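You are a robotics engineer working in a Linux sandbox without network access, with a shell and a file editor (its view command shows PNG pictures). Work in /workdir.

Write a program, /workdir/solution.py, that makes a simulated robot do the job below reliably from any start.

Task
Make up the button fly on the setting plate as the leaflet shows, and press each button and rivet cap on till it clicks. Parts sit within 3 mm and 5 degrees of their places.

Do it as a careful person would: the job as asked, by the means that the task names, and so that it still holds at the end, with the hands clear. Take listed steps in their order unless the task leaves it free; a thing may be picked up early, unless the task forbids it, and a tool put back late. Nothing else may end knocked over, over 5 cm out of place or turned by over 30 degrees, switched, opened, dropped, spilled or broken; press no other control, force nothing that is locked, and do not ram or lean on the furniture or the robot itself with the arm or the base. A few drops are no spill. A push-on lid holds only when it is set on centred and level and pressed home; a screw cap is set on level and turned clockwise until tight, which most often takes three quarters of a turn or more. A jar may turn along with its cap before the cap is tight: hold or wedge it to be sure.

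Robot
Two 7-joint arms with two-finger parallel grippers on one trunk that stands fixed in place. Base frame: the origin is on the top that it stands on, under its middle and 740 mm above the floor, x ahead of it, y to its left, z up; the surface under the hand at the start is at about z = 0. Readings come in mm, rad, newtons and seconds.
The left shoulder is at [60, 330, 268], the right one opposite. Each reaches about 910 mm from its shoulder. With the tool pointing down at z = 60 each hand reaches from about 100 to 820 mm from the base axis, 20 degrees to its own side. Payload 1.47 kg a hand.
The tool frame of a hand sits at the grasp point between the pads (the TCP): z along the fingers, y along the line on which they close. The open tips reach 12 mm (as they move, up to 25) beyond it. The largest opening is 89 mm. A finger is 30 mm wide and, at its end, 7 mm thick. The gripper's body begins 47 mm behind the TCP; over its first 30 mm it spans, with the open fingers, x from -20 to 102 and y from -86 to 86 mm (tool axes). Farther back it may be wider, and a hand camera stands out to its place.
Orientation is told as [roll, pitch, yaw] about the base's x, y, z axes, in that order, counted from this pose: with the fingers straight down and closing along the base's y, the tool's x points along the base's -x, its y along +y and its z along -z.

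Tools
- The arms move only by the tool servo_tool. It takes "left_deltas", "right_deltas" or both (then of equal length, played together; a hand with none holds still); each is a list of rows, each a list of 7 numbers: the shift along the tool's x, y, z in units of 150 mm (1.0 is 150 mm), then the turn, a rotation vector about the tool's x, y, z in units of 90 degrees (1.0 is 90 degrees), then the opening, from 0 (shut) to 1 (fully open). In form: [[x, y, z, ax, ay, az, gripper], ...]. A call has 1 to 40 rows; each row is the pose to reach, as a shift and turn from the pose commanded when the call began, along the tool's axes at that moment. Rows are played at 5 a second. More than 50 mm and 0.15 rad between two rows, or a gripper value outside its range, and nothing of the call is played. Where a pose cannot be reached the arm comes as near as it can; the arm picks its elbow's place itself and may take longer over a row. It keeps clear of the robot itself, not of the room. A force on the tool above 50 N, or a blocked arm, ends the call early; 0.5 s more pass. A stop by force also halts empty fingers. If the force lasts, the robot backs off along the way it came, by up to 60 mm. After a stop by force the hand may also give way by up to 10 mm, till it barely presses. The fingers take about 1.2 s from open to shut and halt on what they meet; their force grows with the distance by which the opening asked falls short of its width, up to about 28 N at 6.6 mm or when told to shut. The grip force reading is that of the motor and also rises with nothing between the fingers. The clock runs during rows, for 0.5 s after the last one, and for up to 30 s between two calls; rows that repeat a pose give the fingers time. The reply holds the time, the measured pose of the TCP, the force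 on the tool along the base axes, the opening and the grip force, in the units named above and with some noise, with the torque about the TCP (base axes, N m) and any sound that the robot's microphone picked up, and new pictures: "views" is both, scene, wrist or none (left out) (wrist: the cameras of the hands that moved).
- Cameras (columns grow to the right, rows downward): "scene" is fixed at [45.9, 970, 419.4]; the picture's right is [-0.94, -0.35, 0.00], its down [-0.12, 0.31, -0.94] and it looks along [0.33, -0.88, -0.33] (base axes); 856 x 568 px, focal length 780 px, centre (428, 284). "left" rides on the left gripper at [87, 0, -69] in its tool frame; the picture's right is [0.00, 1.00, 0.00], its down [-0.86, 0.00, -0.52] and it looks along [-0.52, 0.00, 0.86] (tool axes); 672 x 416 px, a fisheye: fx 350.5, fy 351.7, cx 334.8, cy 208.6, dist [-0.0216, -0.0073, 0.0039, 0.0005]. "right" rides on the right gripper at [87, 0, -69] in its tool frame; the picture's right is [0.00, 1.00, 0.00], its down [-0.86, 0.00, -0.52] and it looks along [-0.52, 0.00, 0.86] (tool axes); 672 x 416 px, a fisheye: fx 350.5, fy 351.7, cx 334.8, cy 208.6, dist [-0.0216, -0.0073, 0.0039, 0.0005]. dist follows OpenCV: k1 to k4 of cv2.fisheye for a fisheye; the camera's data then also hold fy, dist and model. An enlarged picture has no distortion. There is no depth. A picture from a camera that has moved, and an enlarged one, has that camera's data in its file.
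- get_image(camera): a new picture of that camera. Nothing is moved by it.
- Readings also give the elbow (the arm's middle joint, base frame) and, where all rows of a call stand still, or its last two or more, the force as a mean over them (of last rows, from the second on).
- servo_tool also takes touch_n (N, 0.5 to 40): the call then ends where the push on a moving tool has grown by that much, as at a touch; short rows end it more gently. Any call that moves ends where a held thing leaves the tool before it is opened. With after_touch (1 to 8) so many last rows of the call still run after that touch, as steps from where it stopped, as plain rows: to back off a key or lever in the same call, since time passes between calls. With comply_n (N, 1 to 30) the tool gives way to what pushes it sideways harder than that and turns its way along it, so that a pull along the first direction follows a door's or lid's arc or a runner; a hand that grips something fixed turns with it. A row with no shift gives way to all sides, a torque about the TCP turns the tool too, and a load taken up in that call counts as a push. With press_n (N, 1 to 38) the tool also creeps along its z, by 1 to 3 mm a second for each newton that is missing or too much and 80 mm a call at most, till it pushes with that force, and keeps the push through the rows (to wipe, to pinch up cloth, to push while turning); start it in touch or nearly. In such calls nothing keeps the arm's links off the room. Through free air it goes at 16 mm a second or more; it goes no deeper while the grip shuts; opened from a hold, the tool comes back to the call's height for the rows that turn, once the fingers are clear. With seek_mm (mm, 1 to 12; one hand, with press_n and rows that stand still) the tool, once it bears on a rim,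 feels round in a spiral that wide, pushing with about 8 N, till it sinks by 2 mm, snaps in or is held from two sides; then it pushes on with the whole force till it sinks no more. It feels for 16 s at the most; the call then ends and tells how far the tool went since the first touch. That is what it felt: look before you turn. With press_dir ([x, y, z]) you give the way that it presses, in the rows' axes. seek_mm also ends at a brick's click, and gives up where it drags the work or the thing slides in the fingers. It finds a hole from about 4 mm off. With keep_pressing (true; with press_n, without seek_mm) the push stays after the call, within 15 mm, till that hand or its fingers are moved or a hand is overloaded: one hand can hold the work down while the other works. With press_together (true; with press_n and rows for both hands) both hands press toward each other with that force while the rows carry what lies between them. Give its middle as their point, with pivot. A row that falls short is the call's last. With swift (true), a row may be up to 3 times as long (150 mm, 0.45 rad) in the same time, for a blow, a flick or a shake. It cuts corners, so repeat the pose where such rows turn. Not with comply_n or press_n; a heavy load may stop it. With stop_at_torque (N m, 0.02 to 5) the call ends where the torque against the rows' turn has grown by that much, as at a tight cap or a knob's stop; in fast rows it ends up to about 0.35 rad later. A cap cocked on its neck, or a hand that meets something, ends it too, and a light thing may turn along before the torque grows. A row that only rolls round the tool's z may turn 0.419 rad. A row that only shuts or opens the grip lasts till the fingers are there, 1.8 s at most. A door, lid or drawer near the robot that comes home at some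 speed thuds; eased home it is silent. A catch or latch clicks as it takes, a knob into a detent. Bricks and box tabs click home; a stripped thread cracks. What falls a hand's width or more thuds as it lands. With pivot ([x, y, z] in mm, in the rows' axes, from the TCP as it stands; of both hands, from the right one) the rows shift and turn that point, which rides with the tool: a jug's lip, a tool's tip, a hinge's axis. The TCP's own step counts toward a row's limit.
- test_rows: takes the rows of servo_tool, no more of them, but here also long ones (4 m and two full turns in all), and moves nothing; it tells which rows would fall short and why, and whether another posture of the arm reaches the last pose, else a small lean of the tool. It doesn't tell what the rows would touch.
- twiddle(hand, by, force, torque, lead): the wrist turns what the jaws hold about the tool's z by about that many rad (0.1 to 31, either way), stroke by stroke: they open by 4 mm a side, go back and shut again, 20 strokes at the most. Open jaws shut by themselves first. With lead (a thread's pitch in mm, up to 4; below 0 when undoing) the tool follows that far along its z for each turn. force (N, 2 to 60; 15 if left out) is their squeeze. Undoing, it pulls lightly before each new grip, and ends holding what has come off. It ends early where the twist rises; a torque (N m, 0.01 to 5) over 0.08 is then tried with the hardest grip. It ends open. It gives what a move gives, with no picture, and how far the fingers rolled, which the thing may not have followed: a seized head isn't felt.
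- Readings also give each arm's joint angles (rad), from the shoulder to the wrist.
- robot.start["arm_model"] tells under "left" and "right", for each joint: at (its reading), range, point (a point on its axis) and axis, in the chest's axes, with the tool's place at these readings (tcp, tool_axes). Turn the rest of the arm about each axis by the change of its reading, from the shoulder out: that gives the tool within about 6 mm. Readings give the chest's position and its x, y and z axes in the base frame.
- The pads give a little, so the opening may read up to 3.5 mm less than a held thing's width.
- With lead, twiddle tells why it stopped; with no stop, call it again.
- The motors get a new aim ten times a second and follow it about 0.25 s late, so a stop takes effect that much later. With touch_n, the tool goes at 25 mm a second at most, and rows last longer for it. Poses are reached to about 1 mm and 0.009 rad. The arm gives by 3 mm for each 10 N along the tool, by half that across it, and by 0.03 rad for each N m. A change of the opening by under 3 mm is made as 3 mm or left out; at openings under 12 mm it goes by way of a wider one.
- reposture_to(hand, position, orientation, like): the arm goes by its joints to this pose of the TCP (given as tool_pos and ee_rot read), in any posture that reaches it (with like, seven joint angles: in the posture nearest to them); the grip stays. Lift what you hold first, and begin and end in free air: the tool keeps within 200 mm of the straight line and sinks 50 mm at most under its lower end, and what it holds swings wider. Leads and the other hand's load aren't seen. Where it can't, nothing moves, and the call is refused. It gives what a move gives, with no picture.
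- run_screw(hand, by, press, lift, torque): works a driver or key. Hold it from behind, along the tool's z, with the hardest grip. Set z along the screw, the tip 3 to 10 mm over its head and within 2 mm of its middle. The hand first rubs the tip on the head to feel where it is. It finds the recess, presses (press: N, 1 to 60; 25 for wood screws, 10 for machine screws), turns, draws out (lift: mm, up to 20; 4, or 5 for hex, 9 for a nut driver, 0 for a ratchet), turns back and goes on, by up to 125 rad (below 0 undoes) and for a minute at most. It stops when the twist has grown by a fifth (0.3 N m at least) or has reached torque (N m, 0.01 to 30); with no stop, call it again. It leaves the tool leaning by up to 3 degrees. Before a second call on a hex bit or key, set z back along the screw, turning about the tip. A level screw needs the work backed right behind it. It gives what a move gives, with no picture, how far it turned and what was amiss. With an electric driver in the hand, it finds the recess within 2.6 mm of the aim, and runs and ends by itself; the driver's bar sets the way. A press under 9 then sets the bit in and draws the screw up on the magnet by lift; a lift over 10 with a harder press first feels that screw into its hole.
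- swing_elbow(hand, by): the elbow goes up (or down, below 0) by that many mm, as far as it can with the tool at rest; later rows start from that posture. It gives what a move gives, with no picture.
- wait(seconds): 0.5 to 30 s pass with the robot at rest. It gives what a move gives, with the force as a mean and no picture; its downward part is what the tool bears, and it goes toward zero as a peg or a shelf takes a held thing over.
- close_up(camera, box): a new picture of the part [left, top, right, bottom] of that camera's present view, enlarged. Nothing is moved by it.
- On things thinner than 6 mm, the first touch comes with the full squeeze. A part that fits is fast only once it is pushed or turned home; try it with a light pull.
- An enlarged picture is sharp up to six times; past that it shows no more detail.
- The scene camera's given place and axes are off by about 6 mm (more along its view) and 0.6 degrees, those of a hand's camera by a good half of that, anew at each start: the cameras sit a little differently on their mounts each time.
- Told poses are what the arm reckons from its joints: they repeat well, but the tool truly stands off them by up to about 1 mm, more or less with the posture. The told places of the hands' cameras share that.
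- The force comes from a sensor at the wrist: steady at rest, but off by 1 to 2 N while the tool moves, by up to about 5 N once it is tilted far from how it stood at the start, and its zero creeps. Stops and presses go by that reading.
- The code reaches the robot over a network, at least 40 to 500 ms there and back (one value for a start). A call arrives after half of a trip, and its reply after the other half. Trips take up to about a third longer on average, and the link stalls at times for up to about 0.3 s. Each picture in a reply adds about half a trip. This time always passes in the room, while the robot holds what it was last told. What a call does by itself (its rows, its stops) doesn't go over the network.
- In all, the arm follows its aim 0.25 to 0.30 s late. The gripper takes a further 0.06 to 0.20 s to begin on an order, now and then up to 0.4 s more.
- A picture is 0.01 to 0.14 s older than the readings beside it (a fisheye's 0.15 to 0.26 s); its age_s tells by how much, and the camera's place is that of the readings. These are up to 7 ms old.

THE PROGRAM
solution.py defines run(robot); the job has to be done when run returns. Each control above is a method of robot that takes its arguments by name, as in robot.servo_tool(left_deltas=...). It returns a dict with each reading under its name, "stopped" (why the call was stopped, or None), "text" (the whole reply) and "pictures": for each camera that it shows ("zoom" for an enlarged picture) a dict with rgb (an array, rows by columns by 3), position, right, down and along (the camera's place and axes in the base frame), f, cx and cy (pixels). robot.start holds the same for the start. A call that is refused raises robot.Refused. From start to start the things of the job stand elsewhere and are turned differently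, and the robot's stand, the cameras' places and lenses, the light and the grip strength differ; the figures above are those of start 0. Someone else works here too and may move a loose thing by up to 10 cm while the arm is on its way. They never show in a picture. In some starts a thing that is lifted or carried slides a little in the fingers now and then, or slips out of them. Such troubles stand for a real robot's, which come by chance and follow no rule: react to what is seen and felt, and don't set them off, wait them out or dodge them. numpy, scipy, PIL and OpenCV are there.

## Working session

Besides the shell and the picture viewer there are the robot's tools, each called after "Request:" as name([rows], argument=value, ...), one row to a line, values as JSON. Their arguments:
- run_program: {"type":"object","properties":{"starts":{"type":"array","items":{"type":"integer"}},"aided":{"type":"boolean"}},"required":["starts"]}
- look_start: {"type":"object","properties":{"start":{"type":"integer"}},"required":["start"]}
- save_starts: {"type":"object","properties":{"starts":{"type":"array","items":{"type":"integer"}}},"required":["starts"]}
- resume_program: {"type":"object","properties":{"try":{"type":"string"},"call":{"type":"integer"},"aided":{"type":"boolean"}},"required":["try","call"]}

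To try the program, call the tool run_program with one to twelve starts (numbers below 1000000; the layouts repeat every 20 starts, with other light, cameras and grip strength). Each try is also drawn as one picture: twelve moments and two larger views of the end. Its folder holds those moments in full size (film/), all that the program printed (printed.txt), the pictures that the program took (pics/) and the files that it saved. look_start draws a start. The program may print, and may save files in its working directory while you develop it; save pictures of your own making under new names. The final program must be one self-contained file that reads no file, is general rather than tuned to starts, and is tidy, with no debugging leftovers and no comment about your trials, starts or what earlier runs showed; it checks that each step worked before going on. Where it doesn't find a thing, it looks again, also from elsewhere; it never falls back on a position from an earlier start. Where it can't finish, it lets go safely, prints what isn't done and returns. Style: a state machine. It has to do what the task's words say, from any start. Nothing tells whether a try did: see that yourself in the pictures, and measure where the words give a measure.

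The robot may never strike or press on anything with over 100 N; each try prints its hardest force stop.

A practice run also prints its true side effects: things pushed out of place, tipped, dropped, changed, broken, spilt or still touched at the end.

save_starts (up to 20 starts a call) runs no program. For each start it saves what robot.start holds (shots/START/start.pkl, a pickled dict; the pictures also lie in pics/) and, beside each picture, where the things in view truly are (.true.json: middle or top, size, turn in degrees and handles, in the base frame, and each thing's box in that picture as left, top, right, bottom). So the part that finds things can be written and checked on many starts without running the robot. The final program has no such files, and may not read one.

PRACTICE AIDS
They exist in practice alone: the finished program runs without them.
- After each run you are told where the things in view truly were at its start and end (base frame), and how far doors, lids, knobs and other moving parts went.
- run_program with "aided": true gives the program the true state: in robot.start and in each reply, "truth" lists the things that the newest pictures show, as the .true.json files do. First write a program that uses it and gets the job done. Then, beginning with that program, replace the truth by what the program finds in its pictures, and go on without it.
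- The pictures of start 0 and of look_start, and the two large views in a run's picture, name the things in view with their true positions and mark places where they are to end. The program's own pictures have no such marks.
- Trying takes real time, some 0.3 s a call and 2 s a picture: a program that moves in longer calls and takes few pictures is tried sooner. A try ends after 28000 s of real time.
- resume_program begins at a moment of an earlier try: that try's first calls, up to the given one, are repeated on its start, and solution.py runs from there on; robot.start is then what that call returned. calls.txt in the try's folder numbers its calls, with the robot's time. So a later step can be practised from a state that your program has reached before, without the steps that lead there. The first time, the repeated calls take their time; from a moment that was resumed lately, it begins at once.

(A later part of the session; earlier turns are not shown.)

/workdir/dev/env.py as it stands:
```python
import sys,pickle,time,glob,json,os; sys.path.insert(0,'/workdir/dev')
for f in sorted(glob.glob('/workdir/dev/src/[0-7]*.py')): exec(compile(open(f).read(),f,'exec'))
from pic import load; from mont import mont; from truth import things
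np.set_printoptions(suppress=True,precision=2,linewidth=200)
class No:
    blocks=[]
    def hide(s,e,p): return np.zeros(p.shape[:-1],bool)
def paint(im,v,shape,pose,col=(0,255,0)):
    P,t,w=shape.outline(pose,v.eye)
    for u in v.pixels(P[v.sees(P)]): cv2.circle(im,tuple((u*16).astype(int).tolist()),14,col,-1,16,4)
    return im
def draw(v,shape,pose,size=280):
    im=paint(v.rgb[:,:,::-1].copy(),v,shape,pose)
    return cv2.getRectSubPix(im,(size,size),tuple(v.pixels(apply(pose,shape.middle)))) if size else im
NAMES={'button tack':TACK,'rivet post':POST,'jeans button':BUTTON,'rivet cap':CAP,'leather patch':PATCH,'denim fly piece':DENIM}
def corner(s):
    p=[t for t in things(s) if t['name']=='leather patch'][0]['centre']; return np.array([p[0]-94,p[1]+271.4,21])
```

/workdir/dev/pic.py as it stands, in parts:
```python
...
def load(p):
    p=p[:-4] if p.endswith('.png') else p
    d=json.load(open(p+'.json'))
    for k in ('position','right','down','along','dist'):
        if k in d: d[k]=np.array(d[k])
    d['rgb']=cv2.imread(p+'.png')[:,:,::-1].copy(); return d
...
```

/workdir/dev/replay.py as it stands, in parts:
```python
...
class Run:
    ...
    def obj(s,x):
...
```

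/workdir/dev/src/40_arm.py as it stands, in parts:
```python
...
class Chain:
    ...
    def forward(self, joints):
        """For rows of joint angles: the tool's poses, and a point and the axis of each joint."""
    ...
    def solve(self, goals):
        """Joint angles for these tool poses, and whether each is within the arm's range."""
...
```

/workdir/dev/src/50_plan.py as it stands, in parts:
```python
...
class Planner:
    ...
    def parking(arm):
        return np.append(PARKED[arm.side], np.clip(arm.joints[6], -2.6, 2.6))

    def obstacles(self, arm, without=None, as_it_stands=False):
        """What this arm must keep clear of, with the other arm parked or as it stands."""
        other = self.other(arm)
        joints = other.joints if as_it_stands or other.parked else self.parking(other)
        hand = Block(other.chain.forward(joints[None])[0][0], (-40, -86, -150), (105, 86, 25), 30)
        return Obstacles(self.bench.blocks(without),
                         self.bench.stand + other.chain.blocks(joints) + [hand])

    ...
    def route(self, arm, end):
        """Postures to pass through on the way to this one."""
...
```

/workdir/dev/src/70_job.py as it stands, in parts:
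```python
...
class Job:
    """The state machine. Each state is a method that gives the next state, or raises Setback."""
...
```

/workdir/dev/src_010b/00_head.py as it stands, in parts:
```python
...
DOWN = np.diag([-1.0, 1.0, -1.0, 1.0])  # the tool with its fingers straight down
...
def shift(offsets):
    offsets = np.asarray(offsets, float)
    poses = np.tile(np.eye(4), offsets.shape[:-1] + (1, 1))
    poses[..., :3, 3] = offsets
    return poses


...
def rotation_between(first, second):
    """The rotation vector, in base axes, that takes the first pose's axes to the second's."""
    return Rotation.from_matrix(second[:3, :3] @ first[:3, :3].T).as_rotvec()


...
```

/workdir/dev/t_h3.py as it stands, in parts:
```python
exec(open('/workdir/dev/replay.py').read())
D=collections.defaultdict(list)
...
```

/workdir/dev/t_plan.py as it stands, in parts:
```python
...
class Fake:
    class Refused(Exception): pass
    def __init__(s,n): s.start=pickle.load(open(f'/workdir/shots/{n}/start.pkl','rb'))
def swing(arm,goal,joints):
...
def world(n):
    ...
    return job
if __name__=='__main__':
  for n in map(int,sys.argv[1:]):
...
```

```bash
cd /workdir/dev; cp -r src src_012; ls ../runs | grep 012; L=../runs/012_start35/log.txt; n=$(grep -n "passed its limit" $L | head -1 | cut -d: -f1); sed -n "$((n-48)),$((n+14))p" $L | cut -c1-200
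```

```text
012_start25
012_start26
012_start28
012_start29
012_start31
012_start35
012_start36
012_start40
012_start41
012_start43
012_start58
012_start59
 784.7         #380 repost right [ 422.8  -128.6    75.04] rot [-0.002, 0.0, 1.747] F [0.9, 0.9, -0.5] w 27.0  q [ 0.52  0.08 -0.02  2.44  0.    0.62  1.9 ] dq 0.02
 787.0         #381 servo_ right [ 422.3  -130.     75.34] rot [-0.002, 0.0, 1.747] F [1.0, 1.0, -0.5] w 19.8 
 787.0      identify [[ 422.06 -129.63   12.5 ] [v23 v97] copper [ 0. -0.  1.]] -> rivet cap[ 422.25 -129.23   12.5 ]/0 s=0.90 e=49 (1.3s)
 787.0      refit [rivet cap[ 422.06 -129.63   12.5 ]/0 v97] -> True (1.3s)
 787.0      _best_grip [[rivet cap[ 422.25 -129.23   12.5 ]/0]] -> grip(right rivet cap[ 422.25 -129.23   12.5 ]/0 direct=True w=12 cost=0.6 lean=0 inhand=[ 0.    0.   27.14] z[-0. -0. -1.]) (0.2s)
 787.0 PICK real 1243
 787.0           aim [ 422.25 -129.23   36.14] [0.0, 0.0, 1.745]
 792.8         #383 servo_ right [ 421.9  -129.3    35.94] rot [0.0, 0.0, 1.747] F [1.1, 1.0, -0.3] w 19.8 
 794.3         #384 servo_ right [ 422.   -129.2    36.14] rot [-0.002, 0.0, 1.747] F [1.0, 1.0, -0.3] w 12.2 
 796.4         #385 servo_ right [ 422.2  -128.9    77.04] rot [-0.002, 0.0, 1.747] F [1.1, 1.3, -0.8] w 12.2 
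 796.4 CARRY real 1254
 798.4         #386 repost right [319.4  180.8   76.64] rot [0.0, -0.002, 2.616] F [0.9, 1.2, -0.4] w 12.2  q [ 1.09  0.52  0.01  1.79 -0.01  0.83  1.63] dq 0.01
 798.4 ALIGN real 1257
 799.9         #387 servo_ right [320.1  179.7   77.34] rot [0.002, 0.002, 2.616] F [0.9, 1.2, -0.4] w 12.2 
 799.9      held_in [v98 right rivet cap [ 0.07  0.   27.14] z[-0. -0. -1.]] -> [-0.    0.06 27.13] z[-0.003  0.002 -1.   ] (0.6s)
 799.9 LOWER real 1260
 799.9           aim [320.18 179.83  75.13] [-0.0, 0.0, 2.618]
 802.2         #389 servo_ right [320.1  179.8   75.14] rot [0.002, 0.002, 2.616] F [0.9, 1.0, -0.6] w 12.2 
 802.2           aim [320.18 179.83  71.13] [-0.0, 0.0, 2.618]
 803.5         #390 servo_ right [320.2  179.8   70.44] rot [0.002, 0.002, 2.616] F [0.9, 0.9, -0.3] w 12.2 
 803.5           aim [320.18 179.83  67.13] [-0.0, 0.0, 2.618]
 804.8         #391 servo_ right [320.3  179.7   67.44] rot [-0.007, -0.002, 2.618] F [0.9, 1.0, -0.2] w 12.2 
 804.8           aim [320.18 179.83  52.63] [-0.0, 0.0, 2.618]
 809.7         #392 servo_ right [320.9  180.3   56.04] rot [0.0, 0.002, 2.616] F [0.8, 1.1, 0.9] w 12.2 stopped in row 20 (right hand): the force on the tool changed by as much as was asked; the comm
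 809.7 PRESS real 1275
 809.7           aim [320.9  180.3   53.94] [0.0, 0.002, 2.616]
 811.6         #393 servo_ right [320.7  180.5   55.74] rot [-0.002, 0.002, 2.616] F [1.3, 1.0, 2.9] w 12.2 
 811.6           aim [321.82 180.3   50.34] [0.004, 0.002, 2.616]
 813.7         #394 servo_ right [321.5  181.4   55.84] rot [0.005, -0.002, 2.618] F [0.5, -0.1, 8.1] w 12.2 
 813.7           aim [321.69 178.19  42.94] [-0.002, 0.01, 2.616]
 816.7         #395 servo_ right [321.9  182.1   55.14] rot [-0.01, 0.007, 2.619] F [-1.0, -1.8, 17.4] w 12.2 
 816.7           aim [320.35 174.58  36.91] [0.011, 0.005, 2.616]
 819.6         #396 servo_ right [321.8  180.9   52.84] rot [-0.014, 0.003, 2.621] F [0.0, 0.9, 21.5] w 12.2 
 819.6           aim [318.93 171.94  29.13] [0.034, 0.005, 2.616]
 822.7         #397 servo_ right [322.1  181.2   52.54] rot [0.005, 0.0, 2.62] F [-0.4, 0.3, 31.2] w 12.2 
 822.7           aim [320.9  180.3   52.84] [0.0, 0.002, 2.616]
 825.4         #398 servo_ right [320.4  180.3   53.44] rot [0.002, 0.002, 2.622] F [1.2, 0.8, 0.9] w 12.2 
 826.8         #399 servo_ right [320.2  180.5   52.84] rot [0.002, 0.0, 2.622] F [0.5, 0.9, 0.4] w 20.1 
 828.5         #400 servo_ right [320.2  179.7   75.94] rot [0.002, 0.0, 2.622] F [0.9, 1.0, -0.8] w 20.1 
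 828.5 PRESS_ON_TOP real 1361
 830.0         #401 servo_ right [320.3  179.8   75.74] rot [0.002, 0.0, 2.622] F [0.9, 0.9, -0.8] w 0.0 
 830.0           aim [320.14 179.78  58.24] [0.0, 0.0, 2.619]
 835.0         #402 servo_ right [319.7  180.5   60.54] rot [0.002, 0.0, 2.622] F [0.7, 1.1, 0.5] w 0.0 stopped in row 20 (right hand): the force on the tool changed by as much as was asked; the comma
 835.0           aim [319.7  180.5   58.44] [0.002, 0.0, 2.622]
 836.9         #403 servo_ right [319.9  180.4   60.24] rot [0.0, 0.0, 2.622] F [0.8, 0.8, 2.6] w 0.0 
 836.9           aim [319.62 181.02  54.84] [0.006, -0.0, 2.622]
 839.0         #404 servo_ right [320.3  181.5   59.94] rot [-0.003, 0.001, 2.62] F [0.9, 0.1, 7.1] w 0.0 
 839.0           aim [318.66 179.54  46.29] [0.021, -0.002, 2.622]
 842.2         #405 servo_ right [322.   182.3   60.84] rot [0.004, 0.002, 2.618] F [1.0, -0.4, 3.0] w 0.0 stopped in row 11 (right hand): the force on the tool passed its limit at 68 N (the readings 
 842.2   SETBACK press_on_top stopped in row 11 (right hand): the force on the tool passed its limit at 68 N (the readings are from after the stop); the commanded pose is now the measured one
 842.2 RECOVER real 1398
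 843.6         #406 wait right [322.1  182.5   60.94] rot [0.002, 0.0, 2.618] F [1.0, -0.6, 3.0] w 0.0 
 845.0         #407 wait left [500.78 487.62 398.44] rot [-0.042, 0.094, -1.171] F [-0.6, 0.1, -0.4] w 27.7 
 846.7         #408 servo_ right [321.2  182.6   73.24] rot [0.002, 0.0, 2.62] F [1.1, 0.9, -0.5] w 0.0  heard: snap
 846.7 INSPECT real 1423
 846.7 SEARCH real 1423
 848.4         #409 repost right [340.7  172.2  230.74] rot [-0.002, 0.071, 2.88] F [1.1, 1.0, -0.5] w 0.0  q [ 1.05  0.34  0.04  1.6  -0.09  1.19  1.39] dq 0.04
 849.8         #410 wait right [340.2  171.8  230.04] rot [0.002, 0.072, 2.88] F [0.8, 1.0, -0.7] w 0.0 
 849.8      _new_spots [v99 .] -> [[282.8  111.29  26.  ] [284.65  21.4   26.  ] [283.71  35.59  26.  ] [283.73  81.01  26.  ] [285.61  50.73  26.  ] [284.69  99.93  26.  ] [303.76 179.69  33.  ] [324
 849.8      identify [[282.8  111.29  26.  ] [v100] steel] -> tack[281.39 104.59  26.06]/101 s=0.44 e=0 (0.3s)
 849.8      identify [[284.65  21.4   26.  ] [v101] steel] -> tack[285.67  17.3   28.97]/65 s=0.40 e=-3 (0.3s)
 849.8      identify [[283.71  35.59  26.  ] [v101] steel] -> tack[280.64  40.    26.55]/95 s=0.35 e=-11 (0.3s)
 849.8      identify [[283.73  81.01  26.  ] [v100] steel] -> tack[280.58  83.27  25.14]/130 s=0.29 e=-13 (0.3s)
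```

```bash
cd /workdir/dev; cat t_press.py; python t_press.py '012*' cap | cut -c1-220 | tail -40
```

```text
import re,sys,glob,numpy as np
f=lambda s:np.array([float(x) for x in re.findall(r'-?\d+\.?\d*',s)])
for d in sorted(glob.glob('/workdir/runs/%s'%sys.argv[1])):
    L=open(d+'/log.txt').read().split('\n'); st=''; out=[]; name=None
    for i,l in enumerate(L):
        m=re.match(r'\s*[\d.]+ ([A-Z_]+) real',l)
        if m:
            st=m[1]
            if st=='PRESS': out=[d[-7:],name[2].upper(),name[3][-3:],'yaw%.1f'%a[5],'(%.1f %.1f %.1f)'%tuple(p[:3]-a[:3]-(0,0,2.5))]; ref=a[:3]+(0,0,2.5)
            elif st=='PRESS_ON_TOP': out.append('TOP'); ref=None
            elif out:
                if out[2] in sys.argv[2]: print(' '.join(out).replace('-0.0','0').replace('0.0','0'))
                out=[]
        if ' held_in ' in l: name=re.search(r'\[v(\d+) (\w)\w+ ([a-z ]+) \[',l)
        if ' aim ' in l:
            a=f(l.split('aim')[1]); p=f(L[i+1].split('[',1)[1])
            if st.startswith('PRESS'):
                if ref is None: ref=a[:3]+(0,0,1.5)
                out.append('%.0fN(%.1f %.1f %.1f)'%(p[8],*(p[:3]-ref)))
        if 'heard' in l and out: out.append('SNAP' if ' aim ' in L[i-1] else 'late-SNAP')
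start26 R cap yaw-0.4 (-0.3 0.2 0.9) 3N(0.1 0.8 0.9) 8N(-0.4 0.9 0.6) 16N(-0.1 0.8 -1.1) SNAP 1N(0.4 -0.2 -0.2)
start26 R cap yaw2.8 (-0.2 0.4 1.1) 3N(0.1 0.4 0.8) 8N(-0.2 0.9 0.6) 18N(0.3 1.7 -0.9) SNAP 1N(0 -0.1 -0.3)
start29 L cap yaw1.0 (0.4 -0.1 0.9) 4N(1.4 -0.7 0.6) 11N(0.1 -0.8 0.2) 15N(0 0 -0.8) SNAP 2N(0 0 -0.3)
start29 L cap yaw1.0 (0 0 1.0) 5N(0.7 -0.5 0.5) 9N(0.2 -0.3 0.4) 17N(0.3 -0.6 -0.1) 21N(-0.3 -0.9 -2.2) 3N(0.2 -0.6 -1.3) TOP 1N(0.6 0.1 0.9) 4N(1.7 -0.7 0.6) 11N(0.7 -0.7 0.1) 15N(-0.3 0.4 0) 27N(0 0.5 -1.2) SNAP 2N(0.4
start35 R cap yaw2.6 (0.7 0.5 0.9) 3N(0.5 0.7 0.6) 8N(1.3 1.6 0.7) 17N(1.7 2.3 0) 22N(1.6 1.1 -2.3) 31N(1.9 1.4 -2.6) 1N(0.2 0.5 -1.7) TOP 0N(-0.4 0.7 0.8) 3N(-0.2 0.6 0.5) 7N(0.2 1.7 0.2) 3N(1.9 2.5 1.1)
start35 L cap yaw-2.2 (-0.4 0.2 -2.5) -1N(-0.5 0.6 -4.6) -1N(-0.4 0.4 -6.7) -1N(-0.3 0.4 -6.7) TOP -1N(-0.3 0.1 -1.2)
start40 R cap yaw-0.4 (-0.5 0.3 0.9) 3N(-0.3 0.8 0.7) 7N(0 0.3 0.4) 19N(0.4 1.9 -0.1) 22N(-0.9 1.2 -1.8) 32N(-0.6 0.9 -2.3) SNAP 1N(-0.1 -0.7 -1.9)
start40 R cap yaw-0.4 (-0.2 0.6 0.9) 4N(-0.2 1.1 0.6) 7N(-0.4 0.6 0.4) 17N(0.4 1.1 -1.3) SNAP 2N(-0.6 -0.2 -0.7)
start41 R cap yaw-0.5 (0.1 -0.1 1.2) 4N(0.4 0.6 1.3) 9N(0.6 0.6 0.5) 16N(0.7 0.2 0.2) 23N(0.4 -0.4 -2.2) 2N(0.2 -0.2 -1.3) late-SNAP
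start41 R cap yaw-0.4 (-0.1 0.4 1.0) 4N(-0.3 0.5 0.7) 9N(0.5 1.1 0.6) 17N(0.8 1.1 -0.7) SNAP 2N(-0.3 0.3 -0.2)
start43 L cap yaw-2.2 (0.2 -0.5 1.0) 5N(0.1 -0.9 0.7) 10N(1.4 -0.9 0.5) 16N(1.3 -0.5 0.3) 22N(0.8 -0.5 -2.1) SNAP 1N(-0.2 -0.4 -1.4)
start43 R cap yaw-0.3 (0.5 0.8 1.0) 4N(0.6 0.8 0.7) 8N(0.2 1.9 0.7) 17N(1.3 2.4 0) 23N(0.3 1.5 -2.5) 2N(-0.5 -0.2 -1.7) TOP 1N(-0.3 -0.2 1.2) 4N(0.5 0.2 0.7) 8N(-1.0 0.8 0.6) 16N(-1.0 -0.2 0.1) 25N(-0.2 -0.1 -1.1) SNAP 2
start58 R cap yaw-0.4 (-0.2 0.1 1.1) 4N(0.5 0.8 0.8) 7N(-0.4 0.3 0.7) 17N(-0.2 0.8 0.3) 22N(-0.2 0.7 -2.5) SNAP 2N(-0.4 0.4 -2.1)
start58 R cap yaw2.7 (0.1 0.5 1.2) 4N(0.3 0.7 0.9) 8N(0.5 0.9 0.7) 17N(0.6 0.8 -0.7) SNAP 1N(0 -0.4 -0.3)
start59 R cap yaw-0.3 (-0.2 0.6 1.0) 4N(-0.1 0.5 0.7) 8N(-0.1 1.5 0.7) 18N(0.6 1.9 -0.1) 21N(0.6 1.1 -2.1) SNAP 1N(-0.8 -0.1 -1.6)
start59 R cap yaw2.8 (-0.3 0.6 1.0) 4N(-0.3 0.5 0.7) 8N(0.3 1.1 0.7) 17N(0.6 2.1 0.3) 24N(-0.4 1.9 -1.7) 29N(-0.4 2.0 -1.7) 37N(-0.5 1.9 -1.8) 40N(-0.3 2.1 -1.9) 44N(-0.5 2.0 -1.9) 2N(-0.4 0.2 -0.8) TOP 1N(0 0 1.1) 4N(0.
```

```bash
cd /workdir/dev; grep -h "passed its limit" ../runs/*/log.txt | grep SETBACK | cut -c1-170; python t_press.py '012*' ton | cut -c1-200 | tail -42
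```

```text
 842.2   SETBACK press_on_top stopped in row 11 (right hand): the force on the tool passed its limit at 68 N (the readings are from after the stop); the commanded pose is
  53.3   SETBACK calibrate stopped in row 15 (left hand): the force on the tool passed its limit at 50 N (the readings are from after the stop); the commanded pose is now
start26 R ton yaw-0.4 (0.6 0.2 1.3) 4N(0.7 0.7 1.0) 7N(0.5 0.4 0.8) 17N(0.9 1.6 0.4) 25N(1.0 1.5 -0.5) 29N(0.7 0.9 -2.3) SNAP 1N(0 0.2 -1.8)
start26 R ton yaw-0.4 (0 0.5 1.0) 4N(0.3 1.0 0.7) 7N(0.2 0.9 0.5) 20N(0.2 1.7 -0.1) 25N(0.6 1.4 -1.5) SNAP 1N(0 0.2 -1.2)
start26 R ton yaw-0.4 (0.2 0.1 1.1) 3N(0.4 0.6 0.7) 8N(0.8 1.0 0.4) 14N(0.3 0.4 -0.8) SNAP 1N(0.3 0.2 -0.2)
start26 R ton yaw-0.5 (0.3 0.8 1.2) 3N(0.7 1.3 0.9) 8N(0.1 1.1 0.7) 18N(0.4 1.1 -0.6) SNAP 1N(-0.4 0.5 0.2)
start26 R ton yaw-0.6 (-0.4 -0.2 1.2) 4N(0 0.3 0.8) 8N(-0.1 1.1 0.6) 17N(0.2 0.6 0.3) 24N(0.2 0.3 -0.6) SNAP 1N(-0.2 -0.4 0)
start29 L ton yaw1.1 (0.4 -0.1 1.1) 4N(0.7 0 0.8) 10N(1.2 -0.8 0.3) 14N(0.8 -0.4 -0.8) SNAP 1N(0.2 -0.1 -0.2)
start29 L ton yaw1.1 (1.0 -0.2 1.0) 4N(1.4 -0.5 0.7) 10N(1.2 -1.1 0.5) 17N(1.3 -0.3 0.1) 24N(1.9 -0.6 -0.5) 26N(0.8 0 -1.9) SNAP 1N(0.5 0.1 -1.4)
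start29 L ton yaw0.9 (-0.1 0.1 1.2) 3N(0.2 -0.4 0.9) 10N(1.1 -0.2 0.4) 14N(-0.3 -0.3 -0.7) SNAP 1N(-0.5 -0.2 -0.2)
start29 L ton yaw0.9 (0.3 0.4 0.7) 4N(1.2 0 0.7) 11N(0.3 -1.1 0.3) 16N(0 0.4 -0.6) SNAP 1N(0 0.5 -0.1)
start29 L ton yaw0.7 (0 -0.5 1.2) 4N(0.4 -0.9 0.9) 9N(0.6 -0.8 0.7) 18N(0.3 -1.5 0.6) 26N(0.4 -1.2 0.3) 29N(0.1 -1.1 -0.7) SNAP 1N(-0.9 -0.1 -0.2)
start31 L ton yaw-1.9 (0.7 -0.1 1.0) 5N(1.2 -0.3 0.5) 9N(0.9 -0.4 0.3) 15N(1.4 -0.5 0) 24N(1.3 0.1 -0.8) SNAP 2N(0.8 0.3 -0.3)
start31 L ton yaw-2.2 (0.4 -0.4 0.9) 5N(1.2 -0.6 0.5) 9N(1.0 -0.7 0.3) 16N(0.9 -0.3 0) 23N(0.6 -0.2 -1.4) SNAP 2N(0.3 0.1 -0.8)
start35 L ton yaw-2.1 (0.1 -0.1 1.2) 4N(0.8 -0.5 0.9) 10N(0.4 -0.2 0.6) 20N(0.9 -0.4 0.2) 24N(0.7 -0.2 -0.8) SNAP 1N(-0.6 0.2 -0.1)
start35 L ton yaw-2.1 (0.4 -0.4 1.0) 4N(1.0 -0.8 0.7) 10N(0.9 -0.8 0.4) 15N(0.6 -0.6 0.2) 26N(0.7 -0.4 -0.9) SNAP 1N(0.1 -0.6 -0.3)
start35 R ton yaw-0.5 (0.3 0 1.2) 4N(0.6 0.5 1.0) 8N(0.4 1.0 0.8) 20N(0.9 1.2 0.2) 24N(0.9 1.0 -1.1) SNAP 1N(0 0 -0.5)
start35 R ton yaw-0.6 (0.2 0.2 1.3) 3N(0.6 0.9 1.0) 8N(0.5 1.2 0.7) 19N(0.8 1.2 0.2) 24N(0.5 1.1 -0.7) SNAP 1N(0.2 0.7 -0.2)
start35 R ton yaw2.4 (0.4 -0.4 1.1) 3N(0.8 0.3 0.8) 8N(1.1 0.4 0.6) 19N(1.5 0.9 0.3) 24N(1.1 0.5 -0.7) SNAP 1N(0.2 -0.3 -0.1)
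start40 R ton yaw-0.4 (0 0.4 1.0) 3N(0 0.7 0.9) 8N(0.6 0.8 0.4) 18N(0.7 1.6 -0.1) 23N(0.7 0.9 -1.0) SNAP 1N(-0.1 -0.5 -0.6)
start40 R ton yaw-0.5 (0.3 -0.2 0.3) 4N(0.3 0.2 0) 7N(0.4 0.3 -0.2) 19N(1.8 1.2 -0.8) 24N(1.2 0.4 -1.3) 28N(1.2 0.4 -2.4) SNAP 2N(0.2 -0.2 -1.8)
start40 R ton yaw-0.5 (0 0.2 1.0) 4N(0.1 0.5 0.7) 8N(0.2 0.8 0.5) 17N(0.9 0.9 0) 26N(0.9 1.0 -0.8) SNAP 1N(-0.7 -0.4 -0.2)
start40 R ton yaw-0.5 (0.4 0.6 1.2) 3N(0.3 0.9 0.7) 9N(1.0 1.1 0.4) 14N(0.5 0.8 0.2) 25N(0.6 1.1 -1.8) SNAP 2N(0.3 0.3 -1.3)
start40 R ton yaw-0.6 (0.2 -0.1 1.0) 4N(0.6 0.4 0.7) 8N(0.5 0.1 0.5) 18N(0.8 1.1 0.2) 25N(0.7 0.7 0) 27N(0.7 0.6 -1.8) SNAP 2N(0 -0.4 -1.4)
start41 L ton yaw1.1 (0.4 -0.1 1.2) 4N(1.2 -0.4 0.5) 8N(0.8 -0.6 0.3) 17N(0.8 -0.3 0) 23N(0.6 -0.1 -1.4) SNAP 2N(0.2 0 -1.0)
start41 L ton yaw1.0 (0.6 0.5 1.2) 4N(1.1 0 0.6) 7N(0.6 0.2 0.5) 22N(1.6 -0.3 0) 22N(1.4 0.1 -0.1) 28N(0.8 0.2 -2.3) SNAP 1N(0.4 0.3 -1.8)
start41 L ton yaw1.0 (-0.2 0.1 1.0) 4N(0.3 -0.3 0.7) 9N(0.9 -0.5 0.7) 18N(0.3 -0.4 -0.6) SNAP 1N(-0.5 0.5 -0.3)
start41 L ton yaw0.9 (0.3 0 1.0) 3N(0.8 -0.4 0.7) 9N(1.2 -0.2 0.4) 18N(0.7 -0.8 -0.7) SNAP 1N(-0.3 0.2 -0.3)
start41 L ton yaw0.9 (0.1 -0.5 1.0) 3N(0.2 -0.5 0.7) 9N(1.0 -1.2 0.6) 18N(1.0 -1.3 -0.9) SNAP 1N(0.1 -0.2 -0.3)
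start43 R ton yaw-0.4 (0.4 0.1 1.3) 3N(0.5 0.8 0.9) 7N(0.3 0.5 0.6) 18N(1.0 0.3 0.3) 25N(0.7 0.3 -1.4) SNAP 1N(0.2 0 -0.9)
start43 R ton yaw-0.4 (-0.2 0.6 1.4) 3N(0.1 1.1 0.9) 8N(-0.1 1.2 0.8) 16N(-0.2 0.9 0.5) 23N(0 1.0 -0.9) SNAP 1N(-0.5 0.4 -0.3)
start43 R ton yaw-0.4 (0.6 0.5 1.3) 4N(0.8 0.9 0.9) 8N(0.7 1.4 0.7) 17N(0.6 1.3 0.4) 23N(0.5 0.9 -0.4) SNAP 1N(0.5 0.7 -0.1)
start43 R ton yaw-0.5 (-0.2 0.7 3.1) 4N(-0.2 0.6 2.7) 10N(-0.2 1.0 2.6) 15N(-0.2 2.1 1.4) SNAP 1N(-0.2 0.3 2.0)
start43 L ton yaw-2.4 (0.5 -0.1 0.8) 4N(0.9 -0.8 0.5) 10N(1.3 -0.9 0.2) 17N(1.7 -0.6 -0.1) 21N(1.0 -0.2 -1.8) SNAP 2N(0.6 -0.1 -1.3)
start58 L ton yaw-2.0 (0.2 -0.2 1.3) 4N(0.5 -0.4 1.2) 11N(1.0 -0.8 0.1) 14N(0.9 -0.6 -0.9) SNAP 3N(0.3 -0.2 -0.6)
start58 L ton yaw-2.1 (0.2 -0.5 1.1) 4N(0.2 -0.7 0.8) 11N(1.2 -0.7 0.4) 16N(0.8 -1.2 0.2) 21N(0.8 -0.8 -0.8) SNAP 1N(-0.6 -0.3 -0.3)
start58 L ton yaw-2.3 (-0.1 -0.8 1.2) 4N(0.4 -1.5 0.6) 9N(0.3 -0.6 0.3) 15N(0.4 -0.8 -0.8) SNAP 2N(0 -0.6 -0.5)
start58 L ton yaw-2.3 (0.2 -0.6 1.0) 4N(0.2 -0.9 0.7) 10N(1.1 -1.3 0.3) 18N(0.6 -1.3 -0.8) SNAP 1N(-0.6 -0.3 0)
start58 L ton yaw-2.3 (-0.4 0.1 1.0) 4N(0.4 -0.6 0.9) 10N(0.2 -0.7 0.6) 17N(-0.6 -0.7 0.3) 24N(-0.3 -0.1 -0.8) SNAP 1N(-0.2 0 -0.2)
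start59 R ton yaw-0.4 (0.3 0.2 1.0) 4N(0.6 0.7 0.7) 7N(0 0.5 0.5) 18N(0.2 0.9 -0.5) SNAP 1N(0.3 -0.3 -0.2)
start59 R ton yaw-0.4 (-0.2 0 1.3) 3N(0.3 0.7 0.9) 7N(0.1 0.8 0.6) 15N(0 0.2 -0.8) SNAP 2N(-0.2 0.3 -0.3)
start59 R ton yaw-0.4 (-0.6 0.7 1.2) 4N(-0.4 0.7 0.9) 9N(0.2 1.3 0.6) 16N(-0.1 1.2 -0.5) SNAP 1N(-0.3 0 -0.1)
start59 R ton yaw-0.4 (0.1 0 1.3) 3N(0.4 0 1.0) 8N(0.7 1.3 0.5) 16N(0.4 0.9 -0.7) SNAP 1N(0.2 -0.5 -0.1)
start59 R ton yaw-0.6 (-0.5 0.2 1.3) 4N(0.3 0.7 1.0) 8N(-0.3 0.8 0.7) 19N(-0.4 1.4 0.3) 24N(-0.4 1.1 -0.7) SNAP 1N(-0.4 -0.3 0)
```

```bash
cd /workdir/dev; cat > t_give.py <<'E'
exec(open('/workdir/dev/t_plan.py').read().split("if __name__")[0])
import re
f=lambda s:np.array([float(x) for x in re.findall(r'-?\d+\.?\d*',s)])
job=world(0); chains={a.side:a.chain for a in job.arms}
R=[]
for d in sorted(glob.glob('/workdir/runs/01[0-9]*')):
    if not os.path.exists(d+'/log.txt'): continue
    L=open(d+'/log.txt').read().split('\n'); st=''
    for i,l in enumerate(L):
        m=re.match(r'\s*[\d.]+ ([A-Z_]+) real',l)
        if m: st=m[1]
        if ' servo_ ' in l and st=='ALIGN': F0=f(l.split('[',1)[1])[6:9]
        if ' aim ' in l and st.startswith('PRESS') and 'stopped' not in L[i+1] and 'servo_' in L[i+1]:
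            a=f(l.split('aim')[1]); p=f(L[i+1].split('[',1)[1]); side='left' if ' left ' in L[i+1] else 'right'
            if len(a)<6: continue
            P=lambda v:shift(v[:3])@np.block([[Rotation.from_euler('xyz',v[3:6]).as_matrix(),np.zeros((3,1))],[np.zeros((1,3)),1]])@DOWN
            F=p[6:9]-F0
            if F[2]<4 or (p-a)[2]<1.5: continue
            c=chains[side]; q=c.solve(P(p)[None])[0]; t,pts,ax=c.forward(q)
            J=np.hstack([np.cross(ax[0],t[0,:3,3]-pts[0]),ax[0]])
            R.append((side,J,F,np.r_[(p-a)[:3],rotation_between(P(a),P(p))],d[-11:],p[:3]))
print(len(R))
W=np.array([1,1,1,60,60,60.])
A=np.array([(r[1]*(r[1][:,:3]@r[2])[:,None]).T for r in R]); y=np.array([r[3] for r in R])
from scipy.optimize import nnls
for name,A2 in (('full',A),('vertical only',np.array([(r[1]*(r[1][:,2]*r[2][2])[:,None]).T for r in R]))):
    k=nnls((A2*W[:,None]).reshape(-1,7),(y*W).ravel())[0]; res=y-A2@k
    print(name,k*1e6)
    for s in chains:
        m=np.array([r[0]==s for r in R]); print(s,m.sum(),'rms',(res[m]*[1,1,1,1e3,1e3,1e3]).std(0),'mean',(res[m]*[1,1,1,1e3,1e3,1e3]).mean(0),'raw',np.sqrt(((y[m]*[1,1,1,1e3,1e3,1e3])**2).mean(0)))
for d in sorted({r[4] for r in R}):
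    m=np.array([r[4]==d for r in R]); print(d,m.sum(),(y[m,2]@(A2@k)[m,2]/((A2@k)[m,2]**2).sum()).round(2),end='; ')
E
python t_give.py
```

```text
Traceback (most recent call last):
  File "/workdir/dev/t_give.py", line 18, in <module>
    if F[2]<4 or (p-a)[2]<1.5: continue
                  ~^~
ValueError: operands could not be broadcast together with shapes (10,) (6,) 
```

```bash
cd /workdir/dev; sed -i 's/F=p\[6:9\]-F0/F=p[6:9]-F0; p=p[:6]/' t_give.py; python t_give.py; L=../runs/012_start43/log.txt; grep -n "held_in" $L | cut -c1-200
```

```text
377
full [  1.78   1.98   0.33   0.74   2.44   0.   607.74]
right 246 rms [0.54 0.73 1.03 4.47 4.11 2.08] mean [-0.4  -0.87 -0.1  -5.52  2.79  0.33] raw [ 2.48  4.91 12.63 16.48  8.87  2.24]
left 131 rms [0.62 0.51 1.67 3.14 3.12 1.64] mean [ 0.02 -0.12  2.49  1.52  0.61 -0.01] raw [ 3.63  2.54  7.94  7.2  12.    1.74]
vertical only [    0.       1.97     3.88     0.68     0.       0.   11689.79]
right 246 rms [0.72 0.93 1.19 4.77 4.23 2.19] mean [-0.43 -0.83 -0.16 -5.58  2.82  0.43] raw [ 2.48  4.91 12.63 16.48  8.87  2.24]
left 131 rms [0.79 0.67 1.81 3.27 3.48 1.75] mean [ 0.08 -0.15  2.51  1.48  0.53  0.  ] raw [ 3.63  2.54  7.94  7.2  12.    1.74]
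010_start22 19 0.97; 010_start26 18 0.99; 010_start27 24 0.94; 010_start30 24 1.07; 010_start31 17 1.05; 010_start33 27 1.09; 010_start34 27 1.05; 010_start35 26 1.09; 012_start26 19 0.94; 012_start29 28 1.55; 012_start31 8 1.62; 012_start35 23 1.08; 012_start40 23 1.0; 012_start41 20 1.19; 012_start43 27 1.06; 012_start58 22 1.16; 012_start59 25 0.96; 1064: 995.2      held_in [v235 left denim [56.75 -0.   19.16] z[ 0.  0. -1.]] -> [56.56  0.39 20.28] z[ 0.01   0.006 -1.   ] (0.8s)
1097:1030.5      held_in [v238 right leather patch [ 0.44  0.   15.01] z[ 0.  0. -1.]] -> [-0.05  0.09 15.  ] z[ 0.008  0.01  -1.   ] (0.5s)
1129:1058.9      held_in [v241 right button [ 0.12  0.   28.94] z[-0. -0. -1.]] -> [ 0.37  0.22 28.96] z[-0.005 -0.001 -1.   ] (0.7s)
1170:1098.7      held_in [v243 right button [-0.49  0.   28.84] z[-0.  0. -1.]] -> [ 0.16  0.16 28.87] z[-0.007  0.001 -1.   ] (0.6s)
1211:1138.6      held_in [v245 right button [ 0.22  0.   29.64] z[-0. -0. -1.]] -> [ 0.32  0.19 29.66] z[-0.006  0.003 -1.   ] (0.7s)
1252:1174.5      held_in [v247 right button [-0.07  0.   29.74] z[-0. -0. -1.]] -> [ 2.42  0.21 29.78] z[-0.032  0.001 -0.999] (0.6s)
1264:1182.6      held_in [v248 right button [ 2.25  0.22 29.78] z[-0. -0. -1.]] -> [ 2.29  0.3  29.83] z[-0.029 -0.003 -1.   ] (0.6s)
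1305:1221.0      held_in [v250 left button [ 0.12  0.   29.74] z[-0. -0. -1.]] -> [ 0.42  0.04 29.75] z[-0.007  0.002 -1.   ] (0.7s)
1346:1256.3      held_in [v252 left rivet cap [-0.1   0.   26.94] z[ 0.  0. -1.]] -> [ 0.06  0.01 26.93] z[-0.     0.003 -1.   ] (0.5s)
1388:1293.9      held_in [v254 right rivet cap [ 0.2   0.   27.54] z[ 0.  0. -1.]] -> [ 0.03  0.22 27.53] z[-0.004  0.001 -1.   ] (0.5s)
```

```bash
cd /workdir/dev; cat >> t_give.py <<'E'
print()
keys=sorted({(r[4],r[0]) for r in R}); idx=np.array([keys.index((r[4],r[0])) for r in R])
Av=np.array([(r[1]*(r[1][:,2]*r[2][2])[:,None]).T for r in R])
for name,A2 in (('full',A),('vertical',Av)):
    s=np.ones(len(keys))
    for it in range(20):
        k=nnls((A2[:,:,:6]*s[idx,None,None]*W[:,None]).reshape(-1,6),(y*W).ravel())[0]; p=A2[:,:,:6]@k
        s=np.array([y[idx==j,2]@p[idx==j,2]/(p[idx==j,2]**2).sum() for j in range(len(keys))]); s/=s.mean()
    res=y-p*s[idx,None]; print(name,k*1e6)
    for sd in chains:
        m=np.array([r[0]==sd for r in R]); print(sd,'rms',(res[m]*[1,1,1,1e3,1e3,1e3]).std(0),'mean',(res[m]*[1,1,1,1e3,1e3,1e3]).mean(0), s[[k_[1]==sd for k_ in keys]])
# simplest: turn about the shoulder only, scaled by the measured vertical way
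for kk in ([0,1,0,0,0,0,0],[0,1,0,.3,0,0,0],[0,1,0,.5,0,0,0],[0,1,0,1,0,1,0]):
    p=Av@np.array(kk,float); p*= (y[:,2]/p[:,2])[:,None]; res=y-p
    for sd in chains:
        m=np.array([r[0]==sd for r in R]); print(kk,sd,'rms',(res[m]*[1,1,1,1e3,1e3,1e3]).std(0),'mean',(res[m]*[1,1,1,1e3,1e3,1e3]).mean(0),'F',np.array([r[2] for r in R])[m].mean(0))
E
python t_give.py | tail -15; sed -n 1236,1290p ../runs/012_start43/log.txt | cut -c1-190
```

```text
010_start22 19 0.97; 010_start26 18 0.99; 010_start27 24 0.94; 010_start30 24 1.07; 010_start31 17 1.05; 010_start33 27 1.09; 010_start34 27 1.05; 010_start35 26 1.09; 012_start26 19 0.94; 012_start29 28 1.55; 012_start31 8 1.62; 012_start35 23 1.08; 012_start40 23 1.0; 012_start41 20 1.19; 012_start43 27 1.06; 012_start58 22 1.16; 012_start59 25 0.96; 
full [0.1  2.85 2.19 0.23 5.3  0.  ]
right rms [0.65 0.9  1.03 4.24 4.13 2.11] mean [ 0.05  0.05  0.1  -4.27  2.17  0.37] [0.74 0.78 0.73 0.8  0.78 0.73 0.79 0.79 0.74 0.82 0.76 0.75 0.78 0.77 0.75]
left rms [0.61 0.55 1.19 4.11 4.   1.64] mean [-0.66  0.31  0.17  4.93  5.81 -0.02] [1.37 1.25 1.38 1.46 1.33 1.25 1.38 1.34 1.22 1.35 1.13]
vertical [ 0.    2.85  0.45  0.19 13.35  0.  ]
right rms [0.78 1.02 1.17 4.47 4.25 2.2 ] mean [ 0.03  0.1   0.05 -4.27  2.21  0.41] [0.74 0.76 0.72 0.81 0.76 0.74 0.77 0.8  0.73 0.8  0.77 0.75 0.79 0.77 0.74]
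left rms [0.67 0.67 1.29 4.16 4.04 1.75] mean [-0.6   0.31  0.13  5.    5.85  0.01] [1.37 1.24 1.38 1.52 1.37 1.26 1.34 1.33 1.21 1.41 1.12]
[0, 1, 0, 0, 0, 0, 0] right rms [0.69 0.88 0.   4.38 4.13 2.2 ] mean [ 0.1   0.29  0.   -4.15  2.3   0.41] F [-0.33 -0.54 16.15]
[0, 1, 0, 0, 0, 0, 0] left rms [0.59 0.54 0.   4.24 5.23 1.74] mean [-0.48  0.19 -0.    5.2   6.47  0.02] F [-0.18  0.16 13.67]
[0, 1, 0, 0.3, 0, 0, 0] right rms [0.67 0.68 0.   4.58 4.18 2.2 ] mean [-0.39 -0.65  0.   -5.2   2.82  0.41] F [-0.33 -0.54 16.15]
[0, 1, 0, 0.3, 0, 0, 0] left rms [0.96 0.7  0.   4.27 5.14 1.74] mean [-1.58  0.89  0.    5.41  6.76  0.02] F [-0.18  0.16 13.67]
[0, 1, 0, 0.5, 0, 0, 0] right rms [0.71 0.7  0.   4.72 4.22 2.2 ] mean [-0.65 -1.17  0.   -5.78  3.1   0.41] F [-0.33 -0.54 16.15]
[0, 1, 0, 0.5, 0, 0, 0] left rms [1.21 0.85 0.   4.31 5.13 1.74] mean [-2.09  1.23  0.    5.52  6.91  0.02] F [-0.18  0.16 13.67]
[0, 1, 0, 1, 0, 1, 0] right rms [0.92 1.12 0.   5.5  4.47 2.2 ] mean [-1.33 -2.52  0.   -8.34  4.38  0.41] F [-0.33 -0.54 16.15]
[0, 1, 0, 1, 0, 1, 0] left rms [1.84 1.26 0.   4.84 5.84 1.75] mean [-3.3   2.02  0.    6.67  8.66  0.01] F [-0.18  0.16 13.67]
1159.8      _best_grip [[button[ 269.93 -125.19   14.3 ]/0 button[176.01 -94.31  14.3 ]/0]] -> grip(right button[ 269.93 -125.19   14.3 ]/0 direct=True w=19 cost=1.1 lean=0 inhand=[ 0.   -0.
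1159.8 APPROACH real 1824
1162.0         #712 repost right [ 269.9  -125.3    75.34] rot [-0.001, -0.003, 0.0] F [-0.1, -0.7, 0.2] w 26.8  q [ 0.78 -0.3  -0.    2.86 -0.01  0.59 -2.36] dq 0.01
1163.1         #713 servo_ right [ 269.9  -125.3    75.34] rot [-0.001, -0.003, 0.0] F [0.0, -0.6, 0.2] w 26.8 
1163.1      identify [[ 269.93 -125.19   14.3 ] [v21 v246] brass [ 0. -0.  1.]] -> button[ 269.27 -124.91   14.3 ]/0 s=0.91 e=72 (0.9s)
1163.1      refit [button[ 269.93 -125.19   14.3 ]/0 v246] -> True (0.9s)
1163.1      _best_grip [[button[ 269.27 -124.91   14.3 ]/0]] -> grip(right button[ 269.27 -124.91   14.3 ]/0 direct=True w=19 cost=1.1 lean=0 inhand=[ 0.    0.   29.39] z[-0. -0. -1.]) (0.2s
1163.1 PICK real 1827
1163.1           aim [ 269.27 -124.91   38.39] [0.0, 0.0, 0.004]
1167.9         #715 servo_ right [ 269.   -124.8    38.54] rot [-0.003, -0.003, 0.0] F [0.0, -0.2, 0.0] w 26.8 
1169.4         #716 servo_ right [ 269.2  -124.6    38.74] rot [0.0, 0.005, 0.0] F [-0.2, -0.2, 0.4] w 18.8 
1171.3         #717 servo_ right [ 269.7  -124.9    79.44] rot [-0.002, 0.005, 0.0] F [-0.2, -0.6, -0.3] w 18.8 
1171.3 CARRY real 1835
1173.2         #718 repost right [315.1   66.3   79.44] rot [0.0, 0.003, -0.515] F [0.2, -1.0, 0.0] w 18.4  q [ 0.96  0.23  0.04  2.22 -0.01  0.69 -1.62] dq 0.04
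1173.2 ALIGN real 1837
1174.5         #719 servo_ right [315.1   66.    76.34] rot [0.0, 0.003, -0.515] F [-0.1, -0.5, 0.0] w 18.4 
1174.5      held_in [v247 right button [-0.07  0.   29.74] z[-0. -0. -1.]] -> [ 2.42  0.21 29.78] z[-0.032  0.001 -0.999] (0.6s)
1174.5 LOWER real 1839
1174.5           aim [317.3   64.43  74.78] [0.0, -0.0, -0.519]
1176.5         #721 servo_ right [317.4   64.5   75.34] rot [0.0, 0.003, -0.515] F [-0.4, -0.6, 0.0] w 18.4 
1176.5           aim [317.3   64.43  70.78] [0.0, -0.0, -0.519]
1177.5         #722 servo_ right [317.    64.8   70.54] rot [0.002, -0.005, -0.524] F [-0.5, -0.7, -0.1] w 18.4 
1177.5           aim [317.3   64.43  66.78] [0.0, -0.0, -0.519]
1178.6         #723 servo_ right [318.    64.    66.94] rot [0.0, 0.005, -0.515] F [-0.4, -0.9, -0.5] w 18.4 
1178.6           aim [317.3   64.43  52.28] [0.0, -0.0, -0.519]
1181.1         #724 servo_ right [317.2   64.3   63.04] rot [0.002, -0.003, -0.524] F [-0.5, -0.6, 0.6] w 18.4 stopped in row 9 (right hand): the force on the tool changed by as much as was 
1181.1 ALIGN real 1846
1182.6         #725 servo_ right [317.3   65.    76.24] rot [-0.009, 0.0, -0.524] F [0.0, -0.9, -0.3] w 18.4 
1182.6      held_in [v248 right button [ 2.25  0.22 29.78] z[-0. -0. -1.]] -> [ 2.29  0.3  29.83] z[-0.029 -0.003 -1.   ] (0.6s)
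1182.6 LOWER real 1849
1182.6           aim [316.56  64.77  74.83] [0.0, -0.0, -0.524]
1184.3         #727 servo_ right [316.4   65.1   75.24] rot [0.0, 0.003, -0.524] F [-0.1, -0.3, -0.5] w 18.4 
1184.3           aim [316.56  64.77  70.83] [0.0, -0.0, -0.524]
1185.4         #728 servo_ right [316.3   64.7   70.34] rot [0.0, 0.003, -0.524] F [-0.4, -0.8, -0.1] w 18.4 
1185.4           aim [316.56  64.77  66.83] [0.0, -0.0, -0.524]
1186.5         #729 servo_ right [316.4   64.6   66.74] rot [0.004, -0.005, -0.524] F [-0.4, -0.8, 0.1] w 18.4 
1186.5           aim [316.56  64.77  52.33] [0.0, -0.0, -0.524]
1190.1         #730 servo_ right [316.4   65.5   57.94] rot [-0.007, 0.002, -0.524] F [-0.7, -0.5, 1.4] w 18.4 stopped in row 15 (right hand): the force on the tool changed by as much as was
1190.1 PRESS real 1860
1190.1           aim [316.4   65.5   55.84] [-0.007, 0.002, -0.524]
1191.8         #731 servo_ right [316.4   65.4   57.54] rot [-0.007, 0.003, -0.524] F [-1.9, 0.2, 4.1] w 18.4 
1191.8           aim [315.65  65.78  52.56] [-0.007, 0.0, -0.524]
1193.7         #732 servo_ right [316.4   65.8   57.44] rot [-0.005, 0.002, -0.523] F [-2.7, -1.6, 9.9] w 18.4 
1193.7           aim [314.34  64.95  48.08] [-0.01, -0.001, -0.524]
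1195.8         #733 servo_ right [316.4   66.9   56.24] rot [0.002, 0.002, -0.524] F [-2.2, -1.5, 14.8] w 18.4  heard: snap
1195.8           aim [316.4   65.5   56.54] [-0.007, 0.002, -0.524]
1197.1         #734 servo_ right [316.4   65.1   56.84] rot [-0.005, 0.004, -0.524] F [-1.2, 1.8, 0.8] w 18.4 
1198.2         #735 servo_ right [316.8   64.3   56.24] rot [-0.003, 0.002, -0.522] F [-0.5, -0.8, 0.1] w 26.8 
1199.7         #736 servo_ right [316.7   64.8   75.24] rot [-0.003, 0.002, -0.522] F [-0.5, -0.5, 0.1] w 26.8 
1199.7 TICK_OFF real 1886
1199.7 CHOOSE real 1886
1199.7      _best_grip [[button[176.01 -94.31  14.3 ]/0]] -> grip(left button[176.01 -94.31  14.3 ]/0 direct=True w=19 cost=5.4 lean=0 inhand=[ 0.    0.   29.39] z[-0.  0. -1.]) (0.1s)
1199.7 APPROACH real 1886
1202.0         #737 repost right [ 526.3  -302.6   399.04] rot [-0.047, -0.091, -1.494] F [-0.1, -0.2, 0.2] w 26.8  q [ 1.19  0.09 -1.15  1.5  -0.02  1.65 -1.6 ] dq 0.07
1205.2         #738 repost left [354.65 -39.67 242.64] rot [0.004, -0.004, -1.766] F [0.2, 0.0, 0.4] w 55.2  q [ 1.22 -0.01 -0.32  2.01  0.    1.13  2.27] dq 0.32
```

```bash
cd /workdir/dev; L=../runs/012_start31/log.txt; n=$(grep -n "no free way" $L | head -1 | cut -d: -f1); sed -n "$((n-14)),$((n+8))p" $L | cut -c1-230; cat > t_stuck.py <<'E'
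exec(open('/workdir/dev/replay.py').read())
class Fake:
    class Refused(Exception): pass
def jobof(r,e):
    f=Fake(); f.start=pickle.load(open(r.d+'/start.pkl','rb')); job=Job(f)
    vars(job.bench).update({k:r.obj(v) for k,v in e[2].items() if k not in('fixed','bounds','stand')}); return job
def put(a,q,w,parked=False):
    a.joints=np.array(q); a.width=a.opening=w; a.pose=a.aim=a.chain.forward(a.joints[None])[0][0]; a.parked=parked
if __name__=='__main__':
    r=Run('012_start31'); job=jobof(r,r.E[-1]); R,Lf=job.arms; P=job.planner
    put(Lf,[1.06,.77,.01,1.36,-.15,1.06,1.63],27.5); put(R,[1.19,0.09,-1.15,1.5,-0.02,1.65,float(sys.argv[1])],27,True)
    S=P.obstacles(Lf,as_it_stands=True); end=P.parking(Lf)
    t,room=P.room(Lf,np.linspace(Lf.joints,end,15),S,27.5); print(np.c_[t[:,:3,3],room].round())
    try: print(P.route(Lf,end))
    except NoWay as e: print(e)
E
grep "repost right" $L | tail -1 | cut -c1-200
```

```text
 648.1           aim [365.13 140.54  52.84] [-0.005, 0.005, -2.182]
 649.8         #405 servo_ left [365.03 141.04  53.14] rot [-0.007, 0.002, -2.187] F [0.3, -0.4, 1.9] w 18.9 
 651.1         #406 servo_ left [365.03 141.04  53.04] rot [-0.007, 0.002, -2.187] F [0.0, -0.4, 0.5] w 27.5 
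 652.6         #407 servo_ left [364.93 141.04  75.44] rot [-0.005, 0.002, -2.187] F [0.1, -0.4, 0.5] w 27.5 
 652.6 TICK_OFF real 1081
 652.6 CHOOSE real 1081
 652.6      _best_grip [[button[ 517.73 -130.71    6.97]/54 button[ 395.13 -212.21   14.84]/7 button[ 490.76 -214.61   14.3 ]/0]] -> grip(left button[ 395.13 -212.21   14.84]/7 direct=True w=19 cost=1.4 lean=7 inhand=[ 0.    0.   
 652.6 APPROACH real 1082
 655.3         #408 repost left [ 389.93 -218.56   76.54] rot [-0.04, 0.119, -2.655] F [0.3, -0.5, 0.5] w 27.5  q [ 1.06  0.77  0.01  1.36 -0.15  1.06  1.63] dq 0.01
 656.3         #409 servo_ left [ 389.83 -218.16   76.54] rot [-0.04, 0.117, -2.653] F [0.3, -0.2, 0.7] w 27.5 
 656.3      identify [[ 395.13 -212.21   14.84] [v39 v129] brass [-0.08 -0.09  0.99]] -> button[ 395.07 -212.48   14.3 ]/0 s=0.92 e=87 (1.7s)
 656.3      refit [button[ 395.13 -212.21   14.84]/7 v129] -> True (1.7s)
 656.3      _best_grip [[button[ 395.07 -212.48   14.3 ]/0]] -> grip(right button[ 395.07 -212.48   14.3 ]/0 direct=True w=19 cost=5.3 lean=0 inhand=[ 0.    0.   29.39] z[ 0. -0. -1.]) (0.2s)
 656.3 APPROACH real 1088
 656.3   SETBACK approach no free way for the left arm
 656.3 RECOVER real 1088
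 659.5         #411 wait right [ 526.1  -303.4   398.44] rot [-0.093, -0.044, -0.838] F [-0.4, 0.3, 0.0] w 0.0 
 660.5         #412 wait left [ 389.83 -218.16   76.54] rot [-0.04, 0.117, -2.653] F [0.3, -0.3, 0.9] w 27.5 
 660.5 INSPECT real 1091
 660.5 SEARCH real 1091
 660.5 CHOOSE real 1105
 660.5      _best_grip [[button[ 517.73 -130.71    6.97]/54 button[ 490.76 -214.61   14.3 ]/0]] -> grip(right button[ 490.76 -214.61   14.3 ]/0 direct=True w=19 cost=5.3 lean=0 inhand=[-0.    0.   29.39] z[-0.  0. -1.]) (0.2s)
 660.5 APPROACH real 1105
  39.5         #26 repost right [ 526.2  -303.4   398.64] rot [-0.094, -0.044, -0.838] F [0.2, 0.1, -0.1] w 0.0  q [ 1.19  0.08 -1.14  1.5  -0.02  1.65 -2.26] dq 0.08
```

```bash
cd /workdir/dev; python t_stuck.py -2.26
```

```text
[[ 390. -217.   77.    1.]
 [ 438. -179.  103.  -20.]
 [ 480. -137.  132.  -23.]
 [ 517.  -91.  161.  -18.]
 [ 548.  -42.  192.    9.]
 [ 572.   11.  222.   45.]
 [ 589.   65.  251.   45.]
 [ 600.  121.  279.   50.]
 [ 604.  177.  305.   44.]
 [ 601.  233.  329.   45.]
 [ 592.  289.  350.   52.]
 [ 577.  342.  367.   65.]
 [ 556.  394.  381.   80.]
 [ 530.  442.  392.   99.]
 [ 501.  487.  399.  125.]]
no free way for the left arm
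```

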